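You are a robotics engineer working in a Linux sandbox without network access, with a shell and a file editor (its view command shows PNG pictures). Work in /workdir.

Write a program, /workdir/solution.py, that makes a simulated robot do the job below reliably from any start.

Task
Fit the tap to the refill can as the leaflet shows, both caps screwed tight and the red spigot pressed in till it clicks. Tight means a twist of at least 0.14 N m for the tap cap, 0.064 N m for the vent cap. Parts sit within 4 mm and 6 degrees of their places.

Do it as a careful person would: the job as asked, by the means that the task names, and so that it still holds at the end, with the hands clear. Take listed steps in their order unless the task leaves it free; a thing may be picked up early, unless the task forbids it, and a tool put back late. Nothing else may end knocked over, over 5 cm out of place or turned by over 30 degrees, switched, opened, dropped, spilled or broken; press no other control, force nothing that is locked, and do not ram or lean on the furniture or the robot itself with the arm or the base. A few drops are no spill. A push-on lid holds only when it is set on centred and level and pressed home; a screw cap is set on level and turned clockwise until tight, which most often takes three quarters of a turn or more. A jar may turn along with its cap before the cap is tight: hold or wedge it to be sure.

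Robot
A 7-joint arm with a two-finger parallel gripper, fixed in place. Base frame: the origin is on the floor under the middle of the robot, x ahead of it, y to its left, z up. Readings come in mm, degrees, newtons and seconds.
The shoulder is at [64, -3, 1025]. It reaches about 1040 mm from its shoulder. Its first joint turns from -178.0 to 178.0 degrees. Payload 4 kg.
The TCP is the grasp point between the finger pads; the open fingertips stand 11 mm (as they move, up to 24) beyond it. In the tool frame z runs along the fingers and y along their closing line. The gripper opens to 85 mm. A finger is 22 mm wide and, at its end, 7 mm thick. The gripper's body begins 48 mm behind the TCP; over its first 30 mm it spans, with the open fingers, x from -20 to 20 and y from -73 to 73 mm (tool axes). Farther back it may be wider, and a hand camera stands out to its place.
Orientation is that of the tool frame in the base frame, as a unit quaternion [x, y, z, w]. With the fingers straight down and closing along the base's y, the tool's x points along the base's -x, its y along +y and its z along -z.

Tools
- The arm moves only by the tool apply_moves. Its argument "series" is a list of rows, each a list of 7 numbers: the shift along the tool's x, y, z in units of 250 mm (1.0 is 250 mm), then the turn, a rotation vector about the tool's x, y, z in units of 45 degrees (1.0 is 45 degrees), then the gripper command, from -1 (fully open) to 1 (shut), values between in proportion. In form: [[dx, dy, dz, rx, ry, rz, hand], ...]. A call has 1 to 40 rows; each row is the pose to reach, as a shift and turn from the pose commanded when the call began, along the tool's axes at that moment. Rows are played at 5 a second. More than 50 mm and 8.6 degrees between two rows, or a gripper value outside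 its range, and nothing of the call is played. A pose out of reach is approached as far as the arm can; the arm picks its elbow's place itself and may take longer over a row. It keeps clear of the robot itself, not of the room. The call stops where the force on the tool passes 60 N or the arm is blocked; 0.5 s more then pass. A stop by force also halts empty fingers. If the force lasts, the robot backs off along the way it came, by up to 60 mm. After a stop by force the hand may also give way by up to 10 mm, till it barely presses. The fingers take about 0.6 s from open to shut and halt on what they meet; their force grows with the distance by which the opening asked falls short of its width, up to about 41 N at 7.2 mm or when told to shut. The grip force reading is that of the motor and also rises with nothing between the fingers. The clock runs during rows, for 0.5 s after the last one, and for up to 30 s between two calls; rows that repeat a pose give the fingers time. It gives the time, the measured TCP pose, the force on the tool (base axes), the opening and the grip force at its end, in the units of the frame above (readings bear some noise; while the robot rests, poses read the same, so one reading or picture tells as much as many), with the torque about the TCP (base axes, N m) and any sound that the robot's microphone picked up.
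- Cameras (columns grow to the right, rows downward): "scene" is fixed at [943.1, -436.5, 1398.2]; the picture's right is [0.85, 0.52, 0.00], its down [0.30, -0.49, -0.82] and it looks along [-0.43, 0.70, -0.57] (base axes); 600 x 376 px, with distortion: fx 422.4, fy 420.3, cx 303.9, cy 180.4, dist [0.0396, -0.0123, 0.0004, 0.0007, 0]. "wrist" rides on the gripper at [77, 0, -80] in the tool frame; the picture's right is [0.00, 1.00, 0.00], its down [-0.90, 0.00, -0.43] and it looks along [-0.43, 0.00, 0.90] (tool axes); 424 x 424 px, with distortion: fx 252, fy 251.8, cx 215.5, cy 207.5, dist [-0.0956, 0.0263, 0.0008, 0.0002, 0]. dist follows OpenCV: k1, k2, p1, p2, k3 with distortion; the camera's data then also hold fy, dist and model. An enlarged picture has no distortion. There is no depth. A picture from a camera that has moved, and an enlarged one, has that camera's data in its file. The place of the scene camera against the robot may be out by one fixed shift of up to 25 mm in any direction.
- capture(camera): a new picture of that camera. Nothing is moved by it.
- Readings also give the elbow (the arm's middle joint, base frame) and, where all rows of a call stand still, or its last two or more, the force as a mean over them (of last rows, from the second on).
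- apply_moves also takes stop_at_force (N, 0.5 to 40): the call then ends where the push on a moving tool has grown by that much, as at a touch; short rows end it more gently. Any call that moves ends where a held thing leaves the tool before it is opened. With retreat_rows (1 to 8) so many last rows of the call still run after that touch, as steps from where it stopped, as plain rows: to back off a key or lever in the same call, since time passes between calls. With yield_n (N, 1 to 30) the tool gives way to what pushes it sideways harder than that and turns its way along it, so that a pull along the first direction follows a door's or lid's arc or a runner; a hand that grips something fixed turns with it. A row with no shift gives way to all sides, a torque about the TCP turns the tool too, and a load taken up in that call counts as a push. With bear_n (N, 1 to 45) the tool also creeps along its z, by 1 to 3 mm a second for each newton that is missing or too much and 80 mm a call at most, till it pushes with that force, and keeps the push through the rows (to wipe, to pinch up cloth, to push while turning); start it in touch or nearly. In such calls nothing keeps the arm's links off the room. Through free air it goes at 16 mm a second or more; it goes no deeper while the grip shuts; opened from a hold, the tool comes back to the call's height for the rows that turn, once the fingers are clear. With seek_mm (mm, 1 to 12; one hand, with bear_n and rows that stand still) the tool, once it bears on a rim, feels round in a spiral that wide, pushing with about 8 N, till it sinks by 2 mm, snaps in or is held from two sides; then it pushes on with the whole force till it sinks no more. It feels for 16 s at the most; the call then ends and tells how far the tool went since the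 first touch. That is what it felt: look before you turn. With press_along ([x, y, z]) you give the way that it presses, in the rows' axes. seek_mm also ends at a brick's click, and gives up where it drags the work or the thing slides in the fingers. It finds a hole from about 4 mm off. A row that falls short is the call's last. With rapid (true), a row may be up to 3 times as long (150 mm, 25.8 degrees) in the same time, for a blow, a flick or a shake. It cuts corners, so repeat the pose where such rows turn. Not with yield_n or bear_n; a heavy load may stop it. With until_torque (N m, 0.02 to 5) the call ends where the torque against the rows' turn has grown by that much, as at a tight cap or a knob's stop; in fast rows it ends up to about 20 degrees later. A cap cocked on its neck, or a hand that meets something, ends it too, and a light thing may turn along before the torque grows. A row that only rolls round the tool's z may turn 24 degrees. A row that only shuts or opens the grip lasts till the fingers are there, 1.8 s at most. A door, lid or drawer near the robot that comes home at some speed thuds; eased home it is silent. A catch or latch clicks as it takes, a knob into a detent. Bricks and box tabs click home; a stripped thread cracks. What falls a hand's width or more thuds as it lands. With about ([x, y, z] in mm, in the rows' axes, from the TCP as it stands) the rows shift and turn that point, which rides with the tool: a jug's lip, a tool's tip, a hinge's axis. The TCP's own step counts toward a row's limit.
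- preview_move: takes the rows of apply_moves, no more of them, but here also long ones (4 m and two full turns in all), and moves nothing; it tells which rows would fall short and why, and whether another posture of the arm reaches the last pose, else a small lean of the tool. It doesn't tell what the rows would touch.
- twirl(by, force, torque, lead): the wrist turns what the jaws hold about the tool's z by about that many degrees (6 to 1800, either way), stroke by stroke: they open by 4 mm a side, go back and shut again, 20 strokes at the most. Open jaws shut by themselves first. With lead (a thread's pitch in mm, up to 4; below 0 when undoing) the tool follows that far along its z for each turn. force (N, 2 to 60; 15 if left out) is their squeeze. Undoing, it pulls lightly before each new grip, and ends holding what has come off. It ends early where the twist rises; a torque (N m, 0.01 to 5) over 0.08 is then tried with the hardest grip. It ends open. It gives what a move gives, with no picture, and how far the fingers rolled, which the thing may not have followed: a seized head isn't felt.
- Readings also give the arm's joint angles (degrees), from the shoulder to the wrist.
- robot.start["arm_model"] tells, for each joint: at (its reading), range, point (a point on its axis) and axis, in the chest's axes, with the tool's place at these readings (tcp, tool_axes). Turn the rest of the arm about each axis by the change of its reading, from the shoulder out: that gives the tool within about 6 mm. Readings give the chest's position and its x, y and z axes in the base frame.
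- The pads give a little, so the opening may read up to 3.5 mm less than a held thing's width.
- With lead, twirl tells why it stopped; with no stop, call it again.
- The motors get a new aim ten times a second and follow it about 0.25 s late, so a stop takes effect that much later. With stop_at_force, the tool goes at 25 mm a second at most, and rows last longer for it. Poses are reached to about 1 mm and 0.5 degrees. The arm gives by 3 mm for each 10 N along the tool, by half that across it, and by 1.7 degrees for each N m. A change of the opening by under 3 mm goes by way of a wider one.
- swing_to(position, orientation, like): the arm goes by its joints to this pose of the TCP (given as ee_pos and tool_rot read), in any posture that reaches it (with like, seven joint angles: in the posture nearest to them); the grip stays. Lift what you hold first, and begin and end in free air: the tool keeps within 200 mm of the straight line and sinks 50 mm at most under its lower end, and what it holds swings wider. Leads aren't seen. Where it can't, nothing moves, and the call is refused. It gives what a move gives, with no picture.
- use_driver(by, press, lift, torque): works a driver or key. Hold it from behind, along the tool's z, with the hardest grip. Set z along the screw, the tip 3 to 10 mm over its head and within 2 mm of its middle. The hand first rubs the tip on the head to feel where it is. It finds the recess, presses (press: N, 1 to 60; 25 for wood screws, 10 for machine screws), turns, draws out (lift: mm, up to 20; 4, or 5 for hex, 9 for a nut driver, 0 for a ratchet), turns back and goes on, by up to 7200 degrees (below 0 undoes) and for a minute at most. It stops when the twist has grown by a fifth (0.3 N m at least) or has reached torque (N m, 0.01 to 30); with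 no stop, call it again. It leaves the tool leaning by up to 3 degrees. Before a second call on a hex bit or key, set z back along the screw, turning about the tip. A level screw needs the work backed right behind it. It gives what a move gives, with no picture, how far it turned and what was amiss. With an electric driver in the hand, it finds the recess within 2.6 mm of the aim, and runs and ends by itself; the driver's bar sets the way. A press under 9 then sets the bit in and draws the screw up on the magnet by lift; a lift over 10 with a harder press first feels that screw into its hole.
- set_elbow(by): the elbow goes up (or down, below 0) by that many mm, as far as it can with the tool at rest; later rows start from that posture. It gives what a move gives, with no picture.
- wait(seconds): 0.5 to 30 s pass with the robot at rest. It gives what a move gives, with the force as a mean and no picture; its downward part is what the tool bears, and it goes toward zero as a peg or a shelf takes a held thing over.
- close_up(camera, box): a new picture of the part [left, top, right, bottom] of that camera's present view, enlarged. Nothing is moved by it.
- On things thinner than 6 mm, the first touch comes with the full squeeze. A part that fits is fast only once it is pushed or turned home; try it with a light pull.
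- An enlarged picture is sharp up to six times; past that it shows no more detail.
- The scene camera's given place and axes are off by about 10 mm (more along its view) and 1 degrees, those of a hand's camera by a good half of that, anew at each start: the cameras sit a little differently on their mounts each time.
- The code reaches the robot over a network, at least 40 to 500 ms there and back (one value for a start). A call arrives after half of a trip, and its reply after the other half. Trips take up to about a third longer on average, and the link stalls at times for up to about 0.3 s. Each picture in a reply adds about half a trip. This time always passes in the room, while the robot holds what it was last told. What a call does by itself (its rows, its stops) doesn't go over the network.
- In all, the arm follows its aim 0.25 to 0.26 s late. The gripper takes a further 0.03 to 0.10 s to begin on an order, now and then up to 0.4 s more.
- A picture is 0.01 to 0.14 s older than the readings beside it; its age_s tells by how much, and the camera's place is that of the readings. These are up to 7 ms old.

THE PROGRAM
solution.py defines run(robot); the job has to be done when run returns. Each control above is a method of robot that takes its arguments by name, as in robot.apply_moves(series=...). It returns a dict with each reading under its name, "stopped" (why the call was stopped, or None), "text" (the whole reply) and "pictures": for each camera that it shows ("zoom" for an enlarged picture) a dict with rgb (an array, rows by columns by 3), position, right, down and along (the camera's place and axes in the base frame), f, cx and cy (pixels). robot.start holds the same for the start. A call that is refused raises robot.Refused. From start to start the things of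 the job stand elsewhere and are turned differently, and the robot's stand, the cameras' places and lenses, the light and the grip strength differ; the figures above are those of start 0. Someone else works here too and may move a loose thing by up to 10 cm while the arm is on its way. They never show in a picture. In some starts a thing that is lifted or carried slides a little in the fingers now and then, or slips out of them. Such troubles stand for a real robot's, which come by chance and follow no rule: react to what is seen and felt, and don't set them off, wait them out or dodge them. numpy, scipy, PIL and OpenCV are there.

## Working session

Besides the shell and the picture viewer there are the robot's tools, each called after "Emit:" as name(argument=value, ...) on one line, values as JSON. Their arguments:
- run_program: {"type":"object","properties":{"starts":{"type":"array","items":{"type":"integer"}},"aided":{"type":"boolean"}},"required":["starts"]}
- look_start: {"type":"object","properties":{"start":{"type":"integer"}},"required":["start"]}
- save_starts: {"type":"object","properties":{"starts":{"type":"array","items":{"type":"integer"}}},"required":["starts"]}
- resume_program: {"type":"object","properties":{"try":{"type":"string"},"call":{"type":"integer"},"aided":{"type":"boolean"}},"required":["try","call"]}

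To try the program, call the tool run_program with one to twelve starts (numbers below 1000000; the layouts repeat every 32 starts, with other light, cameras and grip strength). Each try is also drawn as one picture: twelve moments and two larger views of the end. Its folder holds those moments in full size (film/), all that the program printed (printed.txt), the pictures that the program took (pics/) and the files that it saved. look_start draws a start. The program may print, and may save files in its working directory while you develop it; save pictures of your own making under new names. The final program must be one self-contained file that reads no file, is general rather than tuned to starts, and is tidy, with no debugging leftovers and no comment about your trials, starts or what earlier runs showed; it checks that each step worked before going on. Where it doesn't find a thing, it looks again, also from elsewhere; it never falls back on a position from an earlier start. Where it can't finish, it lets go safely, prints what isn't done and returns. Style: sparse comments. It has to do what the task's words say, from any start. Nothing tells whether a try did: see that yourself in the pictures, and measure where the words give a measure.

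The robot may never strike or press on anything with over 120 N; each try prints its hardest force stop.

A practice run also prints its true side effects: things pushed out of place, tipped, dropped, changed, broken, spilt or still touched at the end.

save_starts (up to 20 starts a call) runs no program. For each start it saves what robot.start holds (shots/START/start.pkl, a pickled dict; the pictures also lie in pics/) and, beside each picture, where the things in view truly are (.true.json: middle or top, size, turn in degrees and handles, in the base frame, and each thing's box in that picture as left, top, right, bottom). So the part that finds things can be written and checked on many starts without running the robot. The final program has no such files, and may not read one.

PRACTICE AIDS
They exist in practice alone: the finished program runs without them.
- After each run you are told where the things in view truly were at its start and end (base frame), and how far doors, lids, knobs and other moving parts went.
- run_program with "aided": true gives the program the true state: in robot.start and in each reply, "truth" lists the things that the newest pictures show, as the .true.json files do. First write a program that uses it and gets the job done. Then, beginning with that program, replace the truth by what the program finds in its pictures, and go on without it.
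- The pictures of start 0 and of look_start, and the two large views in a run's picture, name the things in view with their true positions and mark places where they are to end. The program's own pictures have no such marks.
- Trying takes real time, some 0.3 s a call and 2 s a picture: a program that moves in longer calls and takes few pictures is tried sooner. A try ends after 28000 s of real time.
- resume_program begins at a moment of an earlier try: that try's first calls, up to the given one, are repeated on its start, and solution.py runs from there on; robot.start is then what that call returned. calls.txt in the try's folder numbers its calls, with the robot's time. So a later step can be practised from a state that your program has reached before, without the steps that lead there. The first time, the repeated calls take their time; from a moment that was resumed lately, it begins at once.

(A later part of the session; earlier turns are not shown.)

View /workdir/v/m.png

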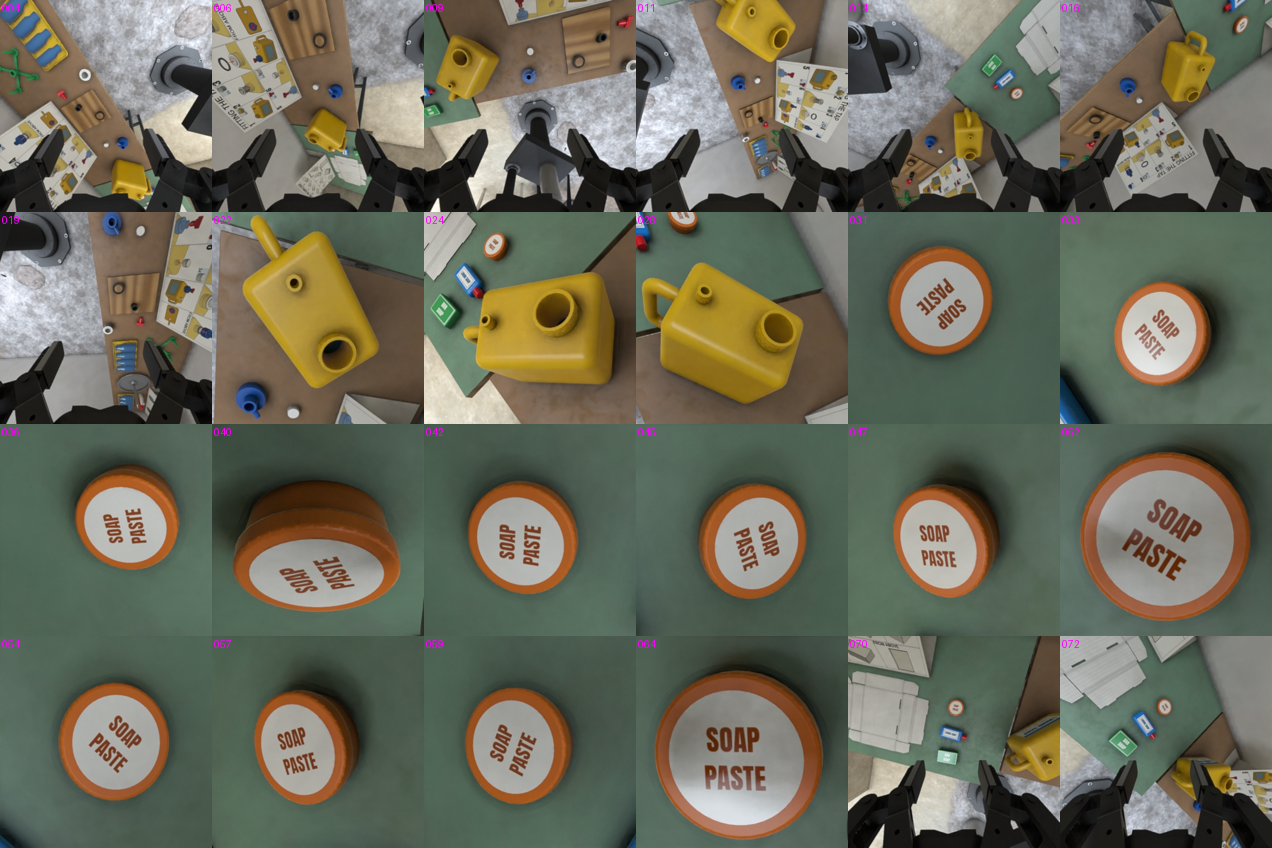

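```bash
cd /workdir && ls && wc -l src/* && cat src/50_find.py
```

```text
__pycache__
base.py
build.sh
cal.py
dims.py
e1.py
e10.py
e11.py
e12.py
e13.py
e14.py
e15.py
e16.py
e17.py
e18.py
e19.py
e2.py
e20.py
e3.py
e4.py
e5.py
e6.py
e7.py
e8.py
e9.py
e_common.py
ed.py
final.sh
final_041.py
good_018.py
lint.py
lm.py
mont.py
odd.py
off.py
pics
runs
shots
sm.py
solution.py
src
src_017
src_024
src_026
src_031
src_032
src_033
src_036
src_037
src_039
src_041
start0
t1.py
t10.py
t11.py
t12.py
t13.py
t14.py
t15.py
t16.py
t18.py
t19.py
t2.py
t20.py
t21.py
t22.py
t23.py
t24.py
t25.py
t26.py
t27.py
t28.py
t29.py
t3.py
t30.py
t31.py
t32.py
t33.py
t34.py
t35.py
t36.py
t37.py
t38.py
t39.py
t4.py
t40.py
t41.py
t42.py
t42b.py
t43.py
t44.py
t45.py
t46.py
t47.py
t48.py
t49.py
t5.py
t50.py
t51.py
t52.py
t6.py
t7.py
t8.py
t9.py
v
vm.py
    45 src/05_dev.py
   399 src/10_vision.py
    75 src/15_hand.py
   113 src/20_models.py
   286 src/30_arm.py
   124 src/40_eyes.py
   301 src/50_find.py
   548 src/60_job.py
   292 src/70_fit.py
    22 src/90_run.py
  2205 total


# ---------------------------------------------------------------- finding things

def overlap(model, pose, views):
    """How well the model's outline and the patch of its colour cover each other, 0 to 1."""
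    shares = []
    for view in views:
        inside = model.mask(pose, view)
        around = grown(inside, 0.35 * model.radius * view.scale(pose(model.middle))) & ~inside & ~view.blind
        inside &= ~view.blind
        if inside.sum() > 100:
            shade = view.shade(model.colour)
            shares.append(shade[inside].sum() / (inside.sum() + shade[around].sum()))
    return float(np.mean(shares)) if shares else 0.0


def share(model, pose, views):
    """How much of the model's patch in the pictures has its colour, 0 to 1."""
    shades = np.concatenate([[], *(view.shade(model.colour)[model.mask(pose, view) & ~view.blind] for view in views)])
    return float(shades.mean()) if len(shades) > 100 else 0.0


def find_can(views):
    """The can's pose in wide pictures, or None."""
    rough = guess_can(views)
    if rough is None:
        return None
    normal, right, used = 0.01 * np.eye(3), 0.01 * rough, []
    for view in views:
        middle, area, whole = largest_blob(view, "yellow")
        if area > 1200:
            ray = unit(view.pose.R @ view.rays(middle))
            across = np.eye(3) - np.outer(ray, ray)
            if np.linalg.norm(across @ (rough - view.pose.p)) < 250:
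                weight = 1.0 if whole else 0.1
                normal, right = normal + weight * across, right + weight * across @ view.pose.p
                used.append(view)
    middle = np.linalg.solve(normal, right)
    stages = [(r, True) for r in (35, 35, 30, 25, 20, 15, 15, 10, 10, 8)]
    poses = [fit(CAN, Pose(middle, turn(Z, yaw)).shifted(turn(Z, yaw) @ [-45, 0, -80]), used[:5], stages, UPRIGHT)
             for yaw in range(0, 360, 45)]
    end_for_end = max(poses, key=lambda p: overlap(CAN, p, used)) @ Pose((80, 0, 0), turn(Z, 180))
    poses.append(fit(CAN, end_for_end, used, stages[5:], UPRIGHT))
    pose = max(poses, key=lambda p: overlap(CAN, p, used))
    pose = fit(CAN, pose, used, [(6, True), (6, True), (4, False), (3, False), (3, False)], UPRIGHT)
    note("can", pose.p, round(pose.yaw, 1), "overlap", round(overlap(CAN, pose, used), 2))  # DEV
    return pose if overlap(CAN, pose, used) > 0.62 else None


def find_leaflet(points, can, views):
    """The leaning sheet's pose, or None: its plane from the features on it, its ends from the table beside it."""
    height = points[:, 2] - can.p[2]
    points = points[(height > 15) & (height < 290) & (np.linalg.norm(points - can.p, axis=1) < 750)]
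    points = points[np.min([s.gap(can.local(points)) for s in CAN.solids], axis=0) > 10]
    if len(points) < 20:
        return None
    rng, best = np.random.default_rng(0), np.zeros(len(points), bool)
    for a, b, c in points[rng.integers(len(points), size=(1500, 3))]:
        normal = np.cross(b - a, c - a)
        if np.linalg.norm(normal) > 1000 and 0.2 < abs(unit(normal)[2]) < 0.85:
            on = np.abs((points - a) @ unit(normal)) < 4
            best = on if on.sum() > best.sum() else best
    if best.sum() < 20:
        return None
    middle = points[best].mean(0)
    normal = np.linalg.svd(points[best] - middle, full_matrices=False)[2][2]
    normal *= np.sign(normal[2])
    along = unit(np.cross(Z, normal))
    up = np.cross(normal, along)
    pose = Pose(middle - up * (middle[2] - can.p[2]) / up[2], np.array([along, up, normal]).T)
    xs = np.arange(-500.0, 500, 2)
    foot = pose(box(xs, range(8, 80, 6), [0])).reshape(len(xs), -1, 3)
    paper, seen = np.zeros((2, len(xs)))
    for view in views:
        uv = view.project(foot)
        clear = view.sees(uv) & (view.sample(CAN.mask(can, view).astype(np.float32), uv) == 0)
        clear &= unit(view.pose.p - pose.p) @ normal > 0.3
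        bare = view.shade("wood") * (1 - view.shade("yellow"))
        paper += ((view.sample(view.shade("white") - bare, uv) * clear).sum(1))
        seen += clear.sum(1)
    middle = xs[np.convolve(paper / (seen + 3), np.ones(LEAFLET_WIDTH // 2), "same").argmax()]
    note("leaflet", best.sum(), pose([middle, 0, 0]), round(heading(along), 1), round(angle(up, Z), 1))  # DEV
    return pose.shifted(along * middle)


class Plan:
    """The table seen from above, put together from wide pictures."""
    CELL = 2.5

    def __init__(self, views, room):
        self.views, self.table, self.can = views, room.table, room.things[CAN]
        steps = np.arange(-700, 700, self.CELL)
        self.xy = np.stack(np.meshgrid(steps, steps), -1) + self.can.p[:2]
        self.on_can = (np.abs(self.can.local(self.points(0))[..., :2] - [40, 0]) < [85, 58]).all(-1)
        self.in_room = room.before_wall(self.points(0)) > 10
        self.weights = {}
        self.hidden = {view: view.blind | (LEAFLET in room.things and grown(LEAFLET.mask(room.things[LEAFLET], view), 1))
                       for view in views}

    def points(self, height):
        return np.dstack([self.xy, np.full(self.xy.shape[:2], self.table + height)])

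    def warp(self, view, image, height):
        lens = np.array([[view.f, 0, view.centre[0]], [0, view.f, view.centre[1]], [0, 0, 1]])
        origin = np.r_[self.xy[0, 0], self.table + height] - view.pose.p
        matrix = lens @ view.pose.R.T @ np.array([X * self.CELL, Y * self.CELL, origin]).T
        return cv2.warpPerspective(image.astype(np.float32), matrix, self.xy.shape[:2],
                                   flags=cv2.INTER_LINEAR | cv2.WARP_INVERSE_MAP)

    def mosaic(self, image, height):
        """What the pictures show at each cell at that height; near and steep pictures count most."""
        if height not in self.weights:
            self.weights = {height: []}
            for view in self.views:
                drop = float(view.pose.p[2] - self.table - height)
                far = ((self.xy - view.pose.p[:2]) ** 2).sum(2).astype(np.float32) + drop ** 2
                seen = ~self.hidden[view] & ~(CAN.mask(self.can, view) & (height < CAN_TOP))
                steep = (far < 3 * drop ** 2) * (drop * 450 / far) ** 2
                self.weights[height].append(steep * (self.warp(view, seen, height) > 0.99))
        weights = self.weights[height]
        return (sum(self.warp(v, image(v), height) * w for v, w in zip(self.views, weights))
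                / (sum(weights) + 0.03)).astype(np.float32)

    def coloured(self, colour, height):
        return self.mosaic(lambda view: view.shade(colour), height)

    def band(self, inner, outer):
        steps = np.arange(-np.ceil(outer / self.CELL), np.ceil(outer / self.CELL) + 1) * self.CELL
        radius = np.hypot(*np.meshgrid(steps, steps))
        return ((radius >= inner) & (radius <= outer)).astype(np.uint8)

    def mean(self, image, inner, outer):
        kernel = self.band(inner, outer)
        return cv2.filter2D(image, -1, kernel / kernel.sum())

    def candidates(self, part, count=8):
        """The likeliest places of a part's middle, on the table or on the can, best first."""
        inside, outside, heights = {
            STRAINER: ((0, 20), [(36, 46)], (26, 36)), RING: ((18, 22), [(0, 11), (30, 38)], (4, 14, 24)),
            CAP: ((0, 22), [(42, 52)], (26,)), SPIGOT: ((0, 9), [(26, 34)], (12, 30)),
            VENT: ((0, 9), [(21, 28)], (14, 24))}[part]
        found = []
        for height in (*heights, CAN_TOP + heights[0]):
            shade = self.coloured(part.colour, height)
            shade = cv2.morphologyEx(shade, cv2.MORPH_TOPHAT, self.band(0, part.radius + 16))
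            ground = (self.coloured("yellow", height) if height > CAN_TOP
                      else self.coloured("wood", height) + 0.3 * self.coloured("mat", height))
            ground = self.mean(ground, *outside[-1])
            score = self.mean(shade, *inside) - 0.8 * np.max([self.mean(shade, *b) for b in outside], axis=0)
            score *= ramp(ground, 0.1, 0.4) * (self.on_can == (height > CAN_TOP)) * self.in_room
            peaks = (score > 0.15) & (score == cv2.dilate(score, np.ones((15, 15), np.uint8)))
            found += [(score[i, j], np.r_[self.xy[i, j], self.table + height]) for i, j in np.argwhere(peaks)]
        kept = []
        for _, point in sorted(found, key=lambda pair: -pair[0]):
            if len(kept) < count and all(np.linalg.norm(point - other) > 35 for other in kept):
                kept.append(point)
                note("  candidate", part.name, round(float(_), 2), point)  # DEV
        return kept

    def board(self):
        """The pose of the parts board, which is yellower than the table, or None."""
        wood = np.float32(self.coloured("wood", BOARD_TOP) * (1 - self.coloured("yellow", BOARD_TOP)) > 0.7)
        tint = self.mosaic(lambda v: (v.smooth[..., 0] - v.smooth[..., 2]) / (v.smooth[..., [0, 2]].sum(2) + 8), BOARD_TOP)
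        black = self.mean(self.coloured("black", 28), 0, 12)
        cells = np.stack(np.meshgrid(*[np.arange(-64, 65) * self.CELL] * 2, [0]), -1)[:, :, 0]

        def average(patch):
            kernel = (patch / patch.sum()).astype(np.float32)
            cover = cv2.filter2D(wood, -1, kernel)
            return cv2.filter2D(tint * wood, -1, kernel) / (cover + 1e-3), cover

        best = 0, None
        for yaw in range(0, 180, 4):
            gap = (np.abs(cells @ turn(Z, yaw)) - [85, 100, 200]).max(2)
            (inside, covered), (beside, framed) = average(gap < 0), average((gap > 3) & (gap < 22))
            score = (inside - beside) * ramp(covered, 0.45, 0.65) * ramp(framed, 0.3, 0.5)
            if score.max() > best[0]:
                best = score.max(), Pose([*self.xy.reshape(-1, 2)[score.argmax()], self.table], turn(Z, yaw))
        if best[0] < 0.03:
            return None
        pose = fit(Model("wood", [BOARD.solids[0].points]), best[1], self.views, [(r, False) for r in (7, 5, 4, 3)], ON_TABLE)

        def holder(pose):
            j, i = np.round((pose(HOLDER)[:2] - self.xy[0, 0]) / self.CELL).astype(int).clip(0, len(black) - 1)
            return black[i, j]

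        note("  board", round(float(best[0]), 3), pose.p, round(pose.yaw, 1))  # DEV
        return max((pose, pose.turned(turn(Z, 180))), key=holder)

    def clutter(self, colour):
        """Points on the things of that colour that stand about."""
        shades = {view: cv2.dilate(view.shade(colour), np.ones((2, 2), np.uint8)) for view in self.views}
        return np.vstack([self.points(h)[::2, ::2][self.mosaic(shades.get, h)[::2, ::2] > 0.7] for h in (14, 24, 36, 50, 65)])

    def spots(self):
        """Points with bare table all round them."""
        wood = self.coloured("wood", 0) * (1 - self.coloured("yellow", 0))
        return self.points(0)[::8, ::8][self.mean(wood, 0, 50)[::8, ::8] > 0.93]


def near_edge(spots, shoulder):
    """The line along which the bare table ends toward the robot: with (x, y, 1) it gives the way beyond it."""
    if len(spots) < 30:
        return np.zeros(3)
    hull = ConvexHull(spots[:, :2], qhull_options="QJ")
    lengths = np.linalg.norm(np.diff(hull.points[hull.simplices], axis=1)[:, 0], axis=1)
    return hull.equations[(lengths * (hull.equations @ [*shoulder[:2], 1] > 0)).argmax()]


def rating(part, pose, views):
    return support(part, pose, views) + 0.5 * overlap(part, pose, views)


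def shows(model, pose, views, least=0.45):
    edges, colour = support(model, pose, views), share(model, pose, views)
    return edges > least and colour > 0.4 or edges > 0.8 and colour > 0.12


def refine(part, pose, views, free=ANY):
    """The pose fitted from a guess that is some millimetres off."""
    coarse = [(min(reach, 4.5) if part is RING else reach, True) for reach, _ in COARSE]
    tries = [fit(part, pose, views, coarse + FINE, free), fit(part, pose, views, [(4, False), (3, False)] + FINE, free)]
    return max(tries, key=lambda p: rating(part, p, views))


def hollow_up(pose, views):
    """Whether the vent cap is the other way round: its hollow shows dark, and a groove runs round its closed end."""
    def light(points):
        return np.log(view.sample(view.smooth, view.project(pose(points)))[..., 1] + 4)

    evidence = 0.0
    for view in views:
        eye = unit(pose.local(view.pose.p) - VENT.middle)
        if abs(eye[2]) > 0.62:
            end = VENT.height * (eye[2] > 0)
            hollow, rim = light([circle(r, end, n=16) for r in (3, 5.5, 8)]), light([circle(10.6, end)])
            evidence += eye[2] * (np.median(rim) - np.percentile(hollow, 25) - 0.3)
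        else:
            wall = np.array([np.roll(circle(12.5, z, n=72), 10, 0)[:21] for z in np.arange(0.5, 16.6, 0.25)])
            wall = light(wall @ turn(Z, heading(eye)).T).mean(1)
            groove = (wall[:-8] + wall[8:]) / 2 - wall[4:-4]
            evidence += 4 * (groove[:16].max() - groove[-16:].max())
    return evidence > 0


def ring_guesses(middle, views):
    """The poses near that point, at any slant, in which the ring would lie on black in all pictures."""
    steps, rim = np.arange(-62, 63, 2.0), 11
    cells = (middle + box(steps, steps, steps)).reshape(len(steps), -1, 3)
    black = np.min([v.sample(v.shade("black"), v.project(cells), 0.4) for v in views], axis=0).reshape([len(steps)] * 3)
    cells, found = cells.reshape(*black.shape, 3)[rim:-rim, rim:-rim, rim:-rim].reshape(-1, 3), []

    def along(points):
        return np.mean([black[tuple(slice(rim + k, len(steps) - rim + k) for k in cell)]
                        for cell in np.round(points / 2).astype(int)], axis=0)

    for tilt in range(0, 91, 15):
        for R in (turn(Z, way) @ turn(Y, tilt) for way in range(0, 360 if tilt else 1, 15)):
            score = along(circle(20.3, 0, n=20) @ R.T) - 0.5 * along(circle(8, 0, n=4) @ R.T)
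            found.append((score.max(), Pose(cells[score.argmax()] - R @ RING.middle, R)))
    return [pose for _, pose in sorted(found, key=lambda pair: -pair[0])[:5]]


def recognise(part, middle, views, room):
    """The part's pose near that point, whichever way it lies, or None."""
    def guesses(axes):
        for axis, yaw in itertools.product(axes, range(0, part.period or 1, 45)):
            R = shortest_turn(Z, axis) @ turn(Z, yaw)
            yield fit(part, Pose(middle - R @ part.middle, R), views, [(14, True)] * (0 if part is RING else 3), SLIDE)

    def rated(guess, free=ANY):
        pose = fit(part, refine(part, guess, views, free), views, FINE)
        return rating(part, pose, views) - 0.3 * (not room.admits(part, pose)), pose

    def top(pairs):
        return max(pairs, key=lambda pair: pair[0])

    def polished(best):
        for _ in range(3):
            score, pose = best
            near = [pose.turned(turn(axis, 12), pose(part.middle)) for axis in circle(1, 0, n=4) @ pose.R.T]
            best = top([(score + 0.02, pose), *map(rated, near + spun(pose, range(30, part.period, 30)))])
            if best[1] is pose:
                return score, pose
        return best

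    best = top(rated(guess, UPRIGHT) for guess in guesses([Z]))
    if 0.75 < best[0] < 1.3:
        best = polished(best)
    if best[0] < 1.2:
        middle = best[1](part.middle) if best[0] > 0.6 and part is not RING else middle
        others = ring_guesses(middle, views) if part is RING else guesses([Z, *circle(0.5, 0.87, n=4), -Z, *circle(1, 0, n=8)])
        best = top([(best[0] + 0.02, best[1]), *map(rated, others)])
        best = polished(best) if best[0] > 0.75 else best
    pose = best[1]
    if part is VENT and hollow_up(pose, views) or part is RING and pose.tilt > 90:
        pose = fit(part, pose.turned(turn(pose.R[:, 0], 180), pose(part.middle)), views, FINE)
    mark(views, part, pose)  # DEV
    note("  recognise", part.name, pose(part.middle), "tilt", round(pose.tilt, 1), "yaw", round(pose.yaw), "sup", round(support(part, pose, views), 2), "ov", round(overlap(part, pose, views), 2), "sh", round(share(part, pose, views), 2))  # DEV
    return pose if shows(part, pose, views) and best[0] > 0.85 else None
```

```bash
cd /workdir && cat src/60_job.py
```

```text
# ---------------------------------------------------------------- finding and handling the parts

class Bench:
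    """Keeps track of the things on the table, and carries parts."""
    SWEEP = [(-55, 520, (0.1, 0), -80, 0), (-35, 470, (0.35, 0.35), -60, 50), (-15, 520, (0.1, 0), -10, 0),
             (5, 480, (0.2, -0.4), 40, 40), (30, 500, (0.05, 0), 90, 0), (0, 430, (0.55, 0), 130, 60),
             (-30, 540, (0, -0.1), 100, 20)]

    def __init__(self, robot):
        self.robot, self.room = robot, Room()
        self.arm = Arm(robot, self.room)
        self.eyes = Eyes(robot, self.arm, self.room)
        self.guesses, self.last_seen, self.fitted = {}, {}, {}
        self.spots, self.failed_picks = [], []
        self.home = self.taken_from = self.arm.pose

    @property
    def can(self):
        return self.room.things[CAN]

    def set_can(self, pose):
        self.room.things[CAN] = pose
        self.room.things.update({part: pose @ place for part, place in self.fitted.items()})

    def set_fitted(self, part, pose):
        self.fitted[part] = self.can.inv() @ pose
        self.room.things[part] = pose

    def sweep(self, bearing):
        return [self.eyes.overview(bearing + aside, *rest) for aside, *rest in self.SWEEP]

    def survey(self):
        """Calibrates the hand camera and maps the table."""
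        rough = guess_can([View(self.robot.start["pictures"]["scene"])])
        bearings = ([] if rough is None else [heading(rough - self.arm.shoulder)]) + [0, 60, -60, 115, -115]
        for bearing in bearings:
            views = self.sweep(bearing)
            mount, points = calibrate(views)
            if mount:
                self.eyes.mount = mount
                for view in views:
                    view.pose = view.given @ mount
                can = find_can(views)
                if can:
                    break
        else:
            raise Trouble("the can was not found")
        room = self.room
        self.set_can(can)
        room.table = can.p[2]
        leaflet = find_leaflet(points, can, views)
        if leaflet:
            room.things[LEAFLET] = leaflet
        plan = Plan(views, room)
        board = plan.board()
        if board:
            room.things[BOARD] = board
        for part in PARTS:
            self.expect(part, plan.candidates(part))
        blue = plan.clutter("blue")
        blue = blue[np.linalg.norm(blue - self.last_seen.get(CAP, can.p), axis=1) > 120]
        clutter = np.vstack([plan.clutter("green"), blue])
        clutter = clutter[room.gap(clutter[:, None], table=False) > 30]
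        room.clutter = cKDTree(clutter) if len(clutter) else None
        self.spots = plan.spots()
        room.edge = near_edge(self.spots, self.arm.shoulder)
        self.measure_can()

    def expect(self, part, points):
        self.guesses[part] = points
        if points:
            self.room.things[part] = Pose([*points[0][:2], max(self.room.table + 5, points[0][2] - 36)])
            self.last_seen[part] = points[0]

    def bare(self, views):
        """Blinds the pictures where fitted parts hide the can."""
        for view, part in itertools.product(views, self.fitted):
            view.blind |= grown(part.crown.mask(self.room.things[part], view), 2 * view.scale(self.can.p + CAN_TOP * Z))
        return views

    def measure_can(self):
        for attempt in range(4):
            if attempt:
                self.set_can(find_can(self.views_round(self.can((40, 0, 100)))) or self.can)
            views = self.bare(self.eyes.look(self.can((40, 0, 140)), 125, 3, distance=300, subject=CAN))
            can = self.eyes.attune(CAN, refine(CAN, self.can, views, UPRIGHT), views)
            can = fit(CAN, Pose(can.p, turn(Z, can.yaw)), views, FINE, UPRIGHT)
            mark(views, CAN, can)  # DEV
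            note("can", can.p, round(can.yaw, 2), "sup", [round(support(CAN, can, [v]), 2) for v in views])  # DEV
            if views and min(support(CAN, can, [view]) for view in views) > 0.55:
                self.set_can(can)
                self.room.table = can.p[2]
                return
        raise Trouble("the can was not found")

    def views_round(self, point):
        return self.eyes.look(point, None, 3, distance=400, elevations=(60, 70, 80), subject=CAN)

    def views_by_can(self):
        """Wide pictures of the table on each side of the can."""
        sides = self.can([(-105, 0, 0), (40, 120, 0), (215, 0, 0), (40, -120, 0)])
        return [view for side in sides for view in self.eyes.look(side, None, 1, distance=380, elevations=(60, 70, 80))]

    def study(self, part, point, before):
        """Close pictures of a place, and the part's pose in them or None; a part at their edge is looked at anew."""
        for _ in range(3):
            views = self.eyes.look(point, part.radius + 30, 3, subject=part, before=before)
            pose = views and recognise(part, point, views, self.room)
            if not pose or np.linalg.norm(pose(part.middle) - point) > 90:
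                break
            middle = np.maximum(pose(part.middle), [-np.inf, -np.inf, self.room.table + part.height / 3])
            if np.linalg.norm(middle - point) < 26 and self.room.admits(part, pose):
                return views, self.eyes.attune(part, pose, views)
            point, before = middle, views
        return views, None

    def locate(self, part):
        """The part's pose; it is looked for ever wider where it is not at its last place."""
        last = self.last_seen.get(part, self.can.p)
        bearing = heading(self.can.p - self.arm.shoulder)
        searches = [None, lambda: self.views_round(last), self.views_by_can,
                    *(functools.partial(self.sweep, bearing + aside) for aside in (0, -25, 35))]
        wide, tried = [], []

        def visits(point):
            return [views for place, views in tried if np.linalg.norm(place - point) < 25]

        for search in searches:
            if search:
                wide = wide[-7:] + search()
                self.expect(part, Plan(wide, self.room).candidates(part) if wide else [])
            ranked = sorted(enumerate(self.guesses[part]), key=lambda pair: pair[0] + 2.5 * len(visits(pair[1])))
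            for point in [point for _, point in ranked if len(visits(point)) < 2][:3]:
                views, pose = self.study(part, point, sum(visits(point), []))
                tried.append((point, views))
                if pose:
                    self.expect(part, [pose(part.middle)])
                    self.room.things[part] = pose
                    return pose
        raise Trouble(f"the {part.name} was not found")

    def examine(self, part, pose):
        """The place of a part on the can, measured from three sides, or None where it isn't there."""
        model = part.crown
        views = self.eyes.look(pose(model.middle), model.radius + 16, 3, distance=210, elevations=(45, 55, 65), subject=part)

        def merit(p):
            return support(model, p, views) + share(model, p, views)

        best = max((fit(model, start, views, stages + FINE) for stages in ([], [(4, True), (3, True), (2, True)])
                    for start in spun(pose, (0, -15, 15) if part.period else (0,))), key=merit)
        if support(model, best, views) < 0.6:
            best = max([best] + [refine(model, pose.shifted(Z * up), views) for up in (0, 6, 12)], key=merit)
        mark(views, model, best)  # DEV
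        note("examine", part.name, self.can.local(best.p), "tilt", round(best.tilt, 1), "yaw", round(wrap(best.yaw - self.can.yaw), 1), round(support(model, best, views), 2), round(share(model, best, views), 2))  # DEV
        self.fitted.pop(part, None)
        if shows(model, best, views, 0.72):
            best = self.eyes.attune(model, best, views)
        else:
            best = self.study(part, pose(part.middle), views)[1]
        if not best:
            return None
        self.expect(part, [best(part.middle)])
        if 1.8 < np.linalg.norm((self.can.local(best.p) - part.seat.p)[:2]) < 40:
            self.measure_can()
        if best.tilt > 25 or np.linalg.norm((self.can.local(best.p) - part.seat.p)[:2]) > 9:
            return None
        self.set_fitted(part, best)
        return self.fitted[part]

    def clearance(self, tool, width, without, back, leeway=1.0):
        """The hand's distance from the room there and on its way in; -inf where it is out of reach."""
        poses = [tool.shifted(back * t) for t in (0, 0.3, 0.6, 1)]
        if not (self.arm.reaches(poses[0]) and self.arm.reaches(poses[-1])):
            return -np.inf
        points = np.vstack([tool(hand_points(width))] + [pose(hand_points(width + SPARE * leeway)) for pose in poses])
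        return (self.room.gap(points[:, None], without) - leeway * np.tile(margins(width), 5)).min()

    def pick_cost(self, part, pose, hold):
        """How awkward that hold is on the table; inf where the hand cannot be there."""
        tool = pose @ hold
        without = [part, STRAINER, *NECKS] if part in self.fitted else [part]
        gap = self.clearance(tool, hold.width, without, -tool.axis * 50, hold.leeway)
        if tool.axis[2] > -0.3 or gap < 4 * hold.leeway - 4.5:
            return np.inf
        failed = sum(np.linalg.norm(q.p - tool.p) < 25 and abs(q.R[:, 1] @ tool.R[:, 1]) > 0.85 for q in self.failed_picks)
        return (180 - tool.tilt) / 14 + max(0, 6 - gap) ** 2 / 8 + self.arm.strain(tool) + 5 * failed

    def seat_cost(self, part, hold, seat):
        """How awkward it is to hold the part at that place on the can; inf where the hand cannot be there."""
        tool = self.can @ seat @ hold
        gap = self.clearance(tool, hold.width, [part, STRAINER, RING, *NECKS], Z * 50)
        if gap < 1.5:
            return np.inf
        return hold.lean / 14 + max(0, 15 - gap) / 5 + self.arm.strain(tool)

    def best_seat(self, part, hold, seats):
        """The least cost, and its seat, among seats that each have a cost of their own."""
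        def cost(seat):
            total = seats[seat] + self.seat_cost(part, hold, seat)
            if total < np.inf and isinstance(part, Cap):
                total += 2 * (self.seat_cost(part, hold, spun(seat, [-60])[0]) == np.inf)
            return total

        return min(((cost(seat), seat) for seat in seats), key=lambda pair: pair[0])

    def choose_hold(self, part, pose, seats):
        """The best hold that leads to a seat, else the one that suits laying the part down anew; and which it is."""
        for leeway in (1.0, 0.5):
            holds = {Hold(h.p, h.R, h.width, leeway): extra for h, extra in part.holds.items() if (pose.R @ h.axis)[2] < -0.3}
            options = [(extra + self.pick_cost(part, pose, hold), hold) for hold, extra in holds.items()]
            options = sorted((pair for pair in options if pair[0] < np.inf), key=lambda pair: pair[0] + pair[1].lean / 14)
            if options:
                break
        best = np.inf, None
        for cost, hold in options[:80]:
            if cost + hold.lean / 14 < best[0] and hold.lean <= 90:
                total = cost + self.best_seat(part, hold, seats)[0]
                best = (total, hold) if total < best[0] else best
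        note("  holds", len(options), round(best[0], 1))  # DEV
        if best[1]:
            return best[1], True

        def outlook(pair):
            return pair[0] + min([angle(R[2], Z) / 9 for R in part.ways_to_lay(pair[1])], default=25)

        return min(options, key=outlook, default=(0, None))[1], False

    def pick(self, part, pose, hold):
        """Takes the part up; tells whether that worked."""
        arm, tool, opening = self.arm, pose @ hold, hold.width + SPARE * hold.leeway
        depth = (tool.local(pose(part.points))[:, 2]).min()
        back = tool.shifted(-tool.axis * (tip(hold.width) - depth + 14))
        rise = 45 if part in self.fitted or part is SPIGOT and pose.tilt < 30 else 18
        model = part.crown if self.fitted.pop(part, None) else part
        note("pick", part.name, "lean", round(hold.lean), "w", hold.width, "tool lean", round(180 - tool.tilt), "leeway", hold.leeway, "roll", round(arm.roll(tool)))  # DEV
        arm.preset(opening)
        if not (arm.travel(back) and arm.settle(back)):
            return False
        view = self.eyes.snap(pose(model.middle), model.radius + 14)
        seen = fit(model, pose, [view], FINE, SLIDE[:2])
        mark([view], model, seen)  # DEV
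        note("  hover", seen.p - pose.p, round(support(model, seen, [view]), 2), round(share(model, seen, [view]), 2))  # DEV
        if not shows(model, seen, [view]) or np.linalg.norm(seen.p - pose.p) > 2.5:
            return False
        if arm.line(tool, step=8, stop_at_force=5) or np.linalg.norm(arm.pose.p - tool.p) < 2.5:
            arm.grip(hold.width - part.squeeze)
            note("  gripped", arm.width, arm.reply["gripper_force"], arm.force)  # DEV
            if part is SPIGOT and 6 < arm.width < 11 and hold.lean <= 90 and abs(hold.R[2, 1]) < 0.5:
                # A slanting wing rolls up flat between the pads.
                pose, hold = pose @ Pose(R=turn(Z, wrap(heading(hold.R[:, 1]) - 90, 180))), Hold(hold.p, hold.R, 8)
            if arm.holds() and -11 < arm.width - hold.width < 6:
                arm.load, self.taken_from = (part, arm.pose.inv() @ pose), arm.pose
                del self.room.things[part]
                if arm.line(arm.aim.shifted(Z * rise), step=9, stop_at_force=9) or not arm.holds():
                    return True
                self.room.things[part], arm.load = pose, None
            arm.grip(opening)
        self.failed_picks.append(tool)
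        arm.line(back, step=15)
        return False

    def inspect(self):
        """Measures how the part sits in the fingers; tells whether it is still there."""
        arm = self.arm
        part, held = arm.load
        if not arm.holds():
            return False
        view = self.eyes.snap(arm.pose(held(part.middle)), part.radius + 14, at_load=True)
        before = view.tool @ held

        def merit(p):
            off_centre = max(0, abs(view.tool.local(p(part.middle))[1]) - 2.2)
            slid = np.linalg.norm(p(part.middle) - before(part.middle)) + angle(p.axis, before.axis) / 4
            return support(part, p, [view], inner=True) - 0.15 * off_centre - 0.03 * max(0, slid - 2)

        pose = fit(part, before, [view], FINE, anchor=0.5)
        pinch, centre, across = view.tool(Z * (tip(arm.width) - 6)), before, view.tool.R[:, 1]
        down = unit(across * across[2] - Z + 1e-3 * view.tool.axis)
        for _ in range(3):
            if merit(pose) > 0.8:
                break
            starts = [centre.turned(turn(across, swing), pinch).shifted(down * slide)
                      for swing in (0, -12, 12, -25, 25) for slide in (0, -5, 5, 10)]
            starts += spun(centre, (-40, -20, 20, 40) if part.period else ())
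            tries = [pose] + [refine(part, start, [view]) for start in starts]
            centre = pose = max(tries, key=lambda p: merit(p) + 0.5 * overlap(part, p, [view]))
            if pose is tries[0]:
                break
        now = view.tool.inv() @ pose
        mark([view], part, pose)  # DEV
        note("  in hand", now(part.middle) - held(part.middle), Rot.from_matrix(now.R @ held.R.T).as_rotvec(degrees=True), round(support(part, pose, [view]), 2), round(support(part, pose, [view], True), 2), round(share(part, pose, [view]), 2), arm.width)  # DEV
        if shows(part, pose, [view]):
            arm.load = part, now
        return True

    def sight(self, model):
        """The can's pose by one picture, from where the hand is, of the can or of its tap cap; or None."""
        pose = self.room.things[model]
        if model is CAN:
            views = self.bare([self.eyes.snap()])
            seen = refine(CAN, pose, views, ON_TABLE)
        else:
            views = [self.eyes.snap(pose(model.middle), model.radius + 15)]
            seen = fit(model, pose, views, [(3, False)] + FINE, SLIDE[:2])
        mark(views, model, seen)  # DEV
        note("  target", seen.p - pose.p, round(seen.yaw - pose.yaw, 2), round(support(model, seen, views), 2), round(share(model, seen, views), 2))  # DEV
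        if not shows(model, seen, views):
            return None
        return seen if model is CAN else self.can.shifted(seen.p - pose.p)

    def carry(self, goal):
        """Takes the held part to the tool's goal; in case it falls, low and away from the table's edge and other parts."""
        arm = self.arm
        others = [self.last_seen[part][:2] for part in PARTS if part in self.room.things and part not in self.fitted]

        def risk(poses):
            path = np.array([pose(arm.load[1].p) for pose in poses])
            brink = np.exp(np.minimum(self.room.beyond(path), 150) / 70)
            lengths = np.linalg.norm(np.diff(path, axis=0), axis=1)
            over = sum(ramp(np.linalg.norm(path[:, :2] - other, axis=1), 65, 35) for other in others)
            return lengths @ ((path[:, 2] - self.room.table + 30) * (0.3 + brink) + 120 * over)[1:]

        start, end = arm.carried.p, goal(arm.load[1].p)
        aside = np.cross(Z, unit(end - start))
        vias = [*end + circle(160, 0, n=12), *((start + end) / 2 + aside * by for by in (-90, -50, 50, 90))]
        vias = [end, *(via for via in vias if self.room.beyond(via) < 25
                       and np.linalg.norm((via - start)[:2]) < np.linalg.norm((end - start)[:2]) + 120)]
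        ways = [poses for poses in (arm.low_route(goal, via) for via in vias) if poses]
        note("carry", len(vias), [(len(w), round(risk(w) / 1000)) for w in ways])  # DEV
        arm.follow(min(ways, key=risk) if ways else arm.lowest_route(goal))

    def hover(self, part, seats):
        """Brings the held part over its seat, lined up by sight; gives that seat, or None."""
        arm, seat, measured = self.arm, None, False
        for _ in range(10):
            if seat is None or self.seat_cost(part, arm.hold, seat) == np.inf:
                cost, seat = self.best_seat(part, arm.hold, seats)
                if cost == np.inf:
                    return None
            goal = (self.can @ seat @ arm.hold).shifted(Z * part.lift)
            if np.linalg.norm(goal.p[:2] - arm.aim.p[:2]) > 25 or turn_between(goal, arm.aim) > 18:
                self.carry(goal)
            if not (arm.holds() and arm.settle(goal) and self.inspect()):
                return None
            seen = self.sight(CAP if part is SPIGOT else CAN)
            moved = np.linalg.norm(seen(seat.p) - self.can(seat.p)) if seen else np.inf
            if moved > 4 and not measured or 6 < moved < np.inf:
                self.measure_can()
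                measured, seat = True, None
                continue
            if part is SPIGOT and moved < 1.5:
                self.set_can(seen)
            error = (self.can @ seat).inv() @ arm.carried
            if np.linalg.norm(error.p[:2]) < 1.6 and error.tilt < 2.5:
                return seat
        return None

    def lower(self, pose, force=4, beyond=3):
        """Lets the held part down to that pose; tells whether it touched."""
        arm = self.arm
        goal = Pose(pose.p - arm.aim.R @ arm.load[1].p, arm.aim.R)
        arm.line(Pose([*goal.p[:2], arm.aim.p[2] - 2], goal.R))
        near = goal.shifted(Z * min(3, arm.aim.p[2] - goal.p[2]))
        free = arm.play(between(arm.aim, near, 2.5) + between(near, goal.shifted(-beyond * Z), 0.6), stop_at_force=force)
        note("  lowered", (pose.inv() @ arm.carried).p, round((pose.inv() @ arm.carried).tilt, 1), arm.force, free)  # DEV
        return not free

    def press(self, force, **options):
        arm = self.arm
        arm.play([arm.aim] * 6, bear_n=force, press_along=(-Z @ arm.aim.R).tolist(), **options)
        note("  press", force, options, self.can.local(arm.carried.p), arm.force, arm.heard, arm.reply["text"][:400] if options else "")  # DEV

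    def deliver(self, part, seats):
        """Sets the held part on one of its seats, feeling for the way in where it meets a rim; gives that seat, or None."""
        def short():
            return self.can.local(arm.carried.p)[2] - seat.p[2] > part.slack

        arm = self.arm
        for _ in range(3):
            seat = self.hover(part, seats)
            if not seat:
                break
            self.lower(self.can @ seat, beyond=3 if part is RING else 5)
            if arm.holds() and short() and part is not RING:
                self.press(4, seek_mm=4)
            if not (arm.holds() and short()):
                return seat
            arm.rise(12)
        return None

    def release(self, rise=30):
        arm = self.arm
        part, pose = arm.load[0], arm.carried
        self.expect(part, [pose(part.middle)])
        self.room.things[part] = pose
        arm.grip(min(arm.width + SPARE + 1, 85))
        arm.load = None
        arm.rise(rise)

    def free_spots(self, part, near):
        """Level places, apart from each other, with room for the part; the near, roomy and easily reached first."""
        rated, spots, rim = [], [], circle(part.radius + 3, 0, n=12)
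        for spot in self.spots:
            spot = np.r_[spot[:2], self.room.table]
            if BOARD in self.room.things and (BOARD.solids[0].gap(self.room.things[BOARD].local(spot + rim + 5 * Z)) < 0).all():
                spot[2] += BOARD_TOP
            gap, reach = self.room.gap(spot + rim + 14 * Z, table=False), np.linalg.norm((spot - self.arm.shoulder)[:2])
            if gap > 10:
                rated.append((max(abs(reach - 560), 40) + np.linalg.norm((spot - near)[:2]) / 2 + max(0, 45 - gap) * 2
                              + max(0, self.room.beyond(spot) + 80), spot))
        for _, spot in sorted(rated, key=lambda pair: pair[0]):
            if len(spots) < 24 and all(np.linalg.norm(spot - other) > 35 for other in spots):
                spots.append(spot)
        return spots

    def next_holds(self, part, R, seats):
        """The holds that are wanted on a part that is laid down so turned, where its heading matters."""
        if abs(R[2, 2]) < 0.35:
            hold = min(part.holds, key=lambda h: (R @ h.axis)[2] + abs(h.lean - 54) / 20 + 3 * abs(h.R[:, 1] @ R[2]))
            return [hold, flipped(hold)]
        if part is CAP and R[2, 2] > 0.9 and 0 < len(seats) < 6:
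            return [min((h for h in part.holds if h.lean < 40), key=lambda h: self.best_seat(part, h, seats)[0])]
        return []

    def rests(self, seats):
        """Poses in which the held part can be laid on the table, the most upright first."""
        part, hold = self.arm.load[0], self.arm.hold
        spots = self.free_spots(part, self.arm.carried.p)
        ways = [(self.taken_from @ self.arm.load[1]).R, *part.ways_to_lay(hold)]
        for R in sorted(ways, key=lambda R: 0 if R[2, 2] > 0.9999 else 1 if abs(R[2, 2]) < 0.35 else 2):
            wanted, options = self.next_holds(part, R, seats), []
            for spot, yaw in itertools.product(spots, range(0, 360, 30)):
                pose = part.resting(turn(Z, yaw) @ R, spot)
                cost = self.pick_cost(part, pose, hold)
                if cost < np.inf and wanted:
                    cost += min(20, *(self.pick_cost(part, pose, h) for h in wanted))
                options.append((cost + len(options) / 60, pose))
            yield from (pose for cost, pose in sorted(options, key=lambda pair: pair[0])[:24:12] if cost < np.inf)

    def put_down(self, seats=()):
        """Lays the held part on the table, else where it came from."""
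        arm = self.arm
        part = arm.load[0]
        for pose in itertools.chain(self.rests(seats), [self.taken_from @ arm.load[1]]):
            note("put down", pose.p, round(pose.tilt), "tool lean", round(180 - (pose @ arm.hold).tilt))  # DEV
            self.carry((pose @ arm.hold).shifted(Z * 25))
            if not self.inspect():
                return self.lost()
            if arm.settle((pose @ arm.hold).shifted(Z * 25)):
                if self.lower(pose, force=3, beyond=5):
                    break
                arm.rise(28)
        self.release(part.height + 15)

    def slides(self):
        """Curves along which the can follows its handle, stays on the table and meets nothing; the shortest first."""
        room, can = self.room, self.can
        foot = box((-30, 110), (-43, 43), [0])
        body = box(np.linspace(-42, 122, 21), np.linspace(-55, 55, 15), (10, 25, 134))
        body = np.vstack([body[CAN.solids[0].gap(body) < 0], HANDLE.points[::6]])
        table = ConvexHull(np.vstack([self.spots, can(foot)])[:, :2]).equations
        least = min(room.gap(can(body), [CAN, *self.fitted], table=False) - 5, 8)
        for by, swing in sorted(itertools.product(both_ways((0, 40, 80, 120, 160)), both_ways((0, 15, 30, 45, 65))),
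                                key=lambda way: abs(way[0]) + 2 * abs(way[1]))[1:]:
            step = Pose((by / 12, 0, 0)).turned(turn(Z, swing / 12), 20 * X)
            path = list(itertools.accumulate([step] * 12, Pose.__matmul__, initial=can))
            if ((path[-1](foot)[:, :2] @ table[:, :2].T + table[:, 2]).max() < 30
                    and room.gap(np.array([q(body) for q in path]), [CAN, *self.fitted], table=False).min() > least):
                yield path

    def plan_slide(self, part, pose):
        """The tool's poses that slide the can till the part can be taken and the necks are in reach; or None."""
        def at(can, measure):
            self.set_can(can)
            return measure()

        def handle_gaps():
            return [self.clearance(self.can @ hold, 17, [HANDLE], Z * 50) for hold in HANDLE_HOLDS]

        def part_holds():
            return [hold for hold in holds if self.pick_cost(part, pose, hold) < np.inf]

        def necks_free():
            return all(any(self.seat_cost(later, hold, later.seat) < 6 for hold in later.holds if hold.lean < 25)
                       for later in (CAP, SPIGOT, VENT) if later not in self.fitted)

        can, holds, plan = self.can, [hold for hold in part.holds if (pose.R @ hold.axis)[2] < -0.3], None
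        holds = at(can.shifted(-500 * Z), part_holds)[::2]
        self.set_can(can)
        for path in list(self.slides()):
            gaps = np.min([at(q, handle_gaps) for q in path[::6]], axis=0)
            if gaps.max() > 1 and len(part_holds()) > len(holds) // 20 and necks_free():
                plan = [q @ HANDLE_HOLDS[(gaps > 1).argmax()] for q in path]
                break
        self.set_can(can)
        return plan

    def make_room(self, part, pose):
        """Slides the can by its handle away from a part that lies too near it."""
        arm = self.arm
        self.measure_can()
        plan = self.plan_slide(part, pose)
        note("make room", plan and (plan[-1].p - plan[0].p, round(turn_between(plan[0], plan[-1])), round(180 - plan[0].tilt)))  # DEV
        arm.preset(17 + SPARE)
        if plan and arm.settle(plan[0].shifted(Z * 50)) and self.sight(CAN):
            if arm.line(plan[0], step=8, stop_at_force=5):
                arm.grip(0)
                if arm.holds():
                    arm.play([q for a, b in itertools.pairwise(plan) for q in between(a, b, 4)], stop_at_force=20)
                    self.set_can(arm.pose @ plan[0].inv() @ self.can)
                    note("  slid", arm.pose.p - plan[-1].p, arm.force, arm.width, self.can.p, round(self.can.yaw, 1))  # DEV
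                arm.grip(17 + SPARE)
            arm.rise(50)
            self.measure_can()

    def lost(self):
        """Notes that the part has left the fingers."""
        arm = self.arm
        part = arm.load[0]
        self.guesses[part], self.last_seen[part] = [], np.r_[arm.carried.p[:2], self.room.table + 40]
        arm.load = None
        arm.preset(60)

    def fetch(self, part, seats, fussy=False):
        """Finds the part and sets it on one of its seats, which it gives; if fussy, on one of the best."""
        arm, misses, relaid = self.arm, 0, 0
        for _ in range(10):
            pose = self.room.things[part] if part in self.fitted else self.locate(part)
            if not part.period:
                pose = Pose(pose.p, turn(Z, heading(pose.axis)) @ turn(Y, pose.tilt))
            offered = {seat: cost for seat, cost in seats.items() if cost < 4 or relaid or not fussy}
            hold, direct = self.choose_hold(part, pose, offered)
            if hold is None:
                misses += 1
                if misses > 3:
                    raise Trouble(f"the {part.name} lies where the hand cannot take it")
                if part not in self.fitted:
                    self.make_room(part, pose)
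            elif self.pick(part, pose, hold):
                seat = self.inspect() and direct and self.deliver(part, offered)
                if seat:
                    return seat
                relaid += arm.holds() and pose.tilt < 45
                self.put_down(offered) if arm.holds() else self.lost()
        raise Trouble(f"the {part.name} could not be brought to the can")
```

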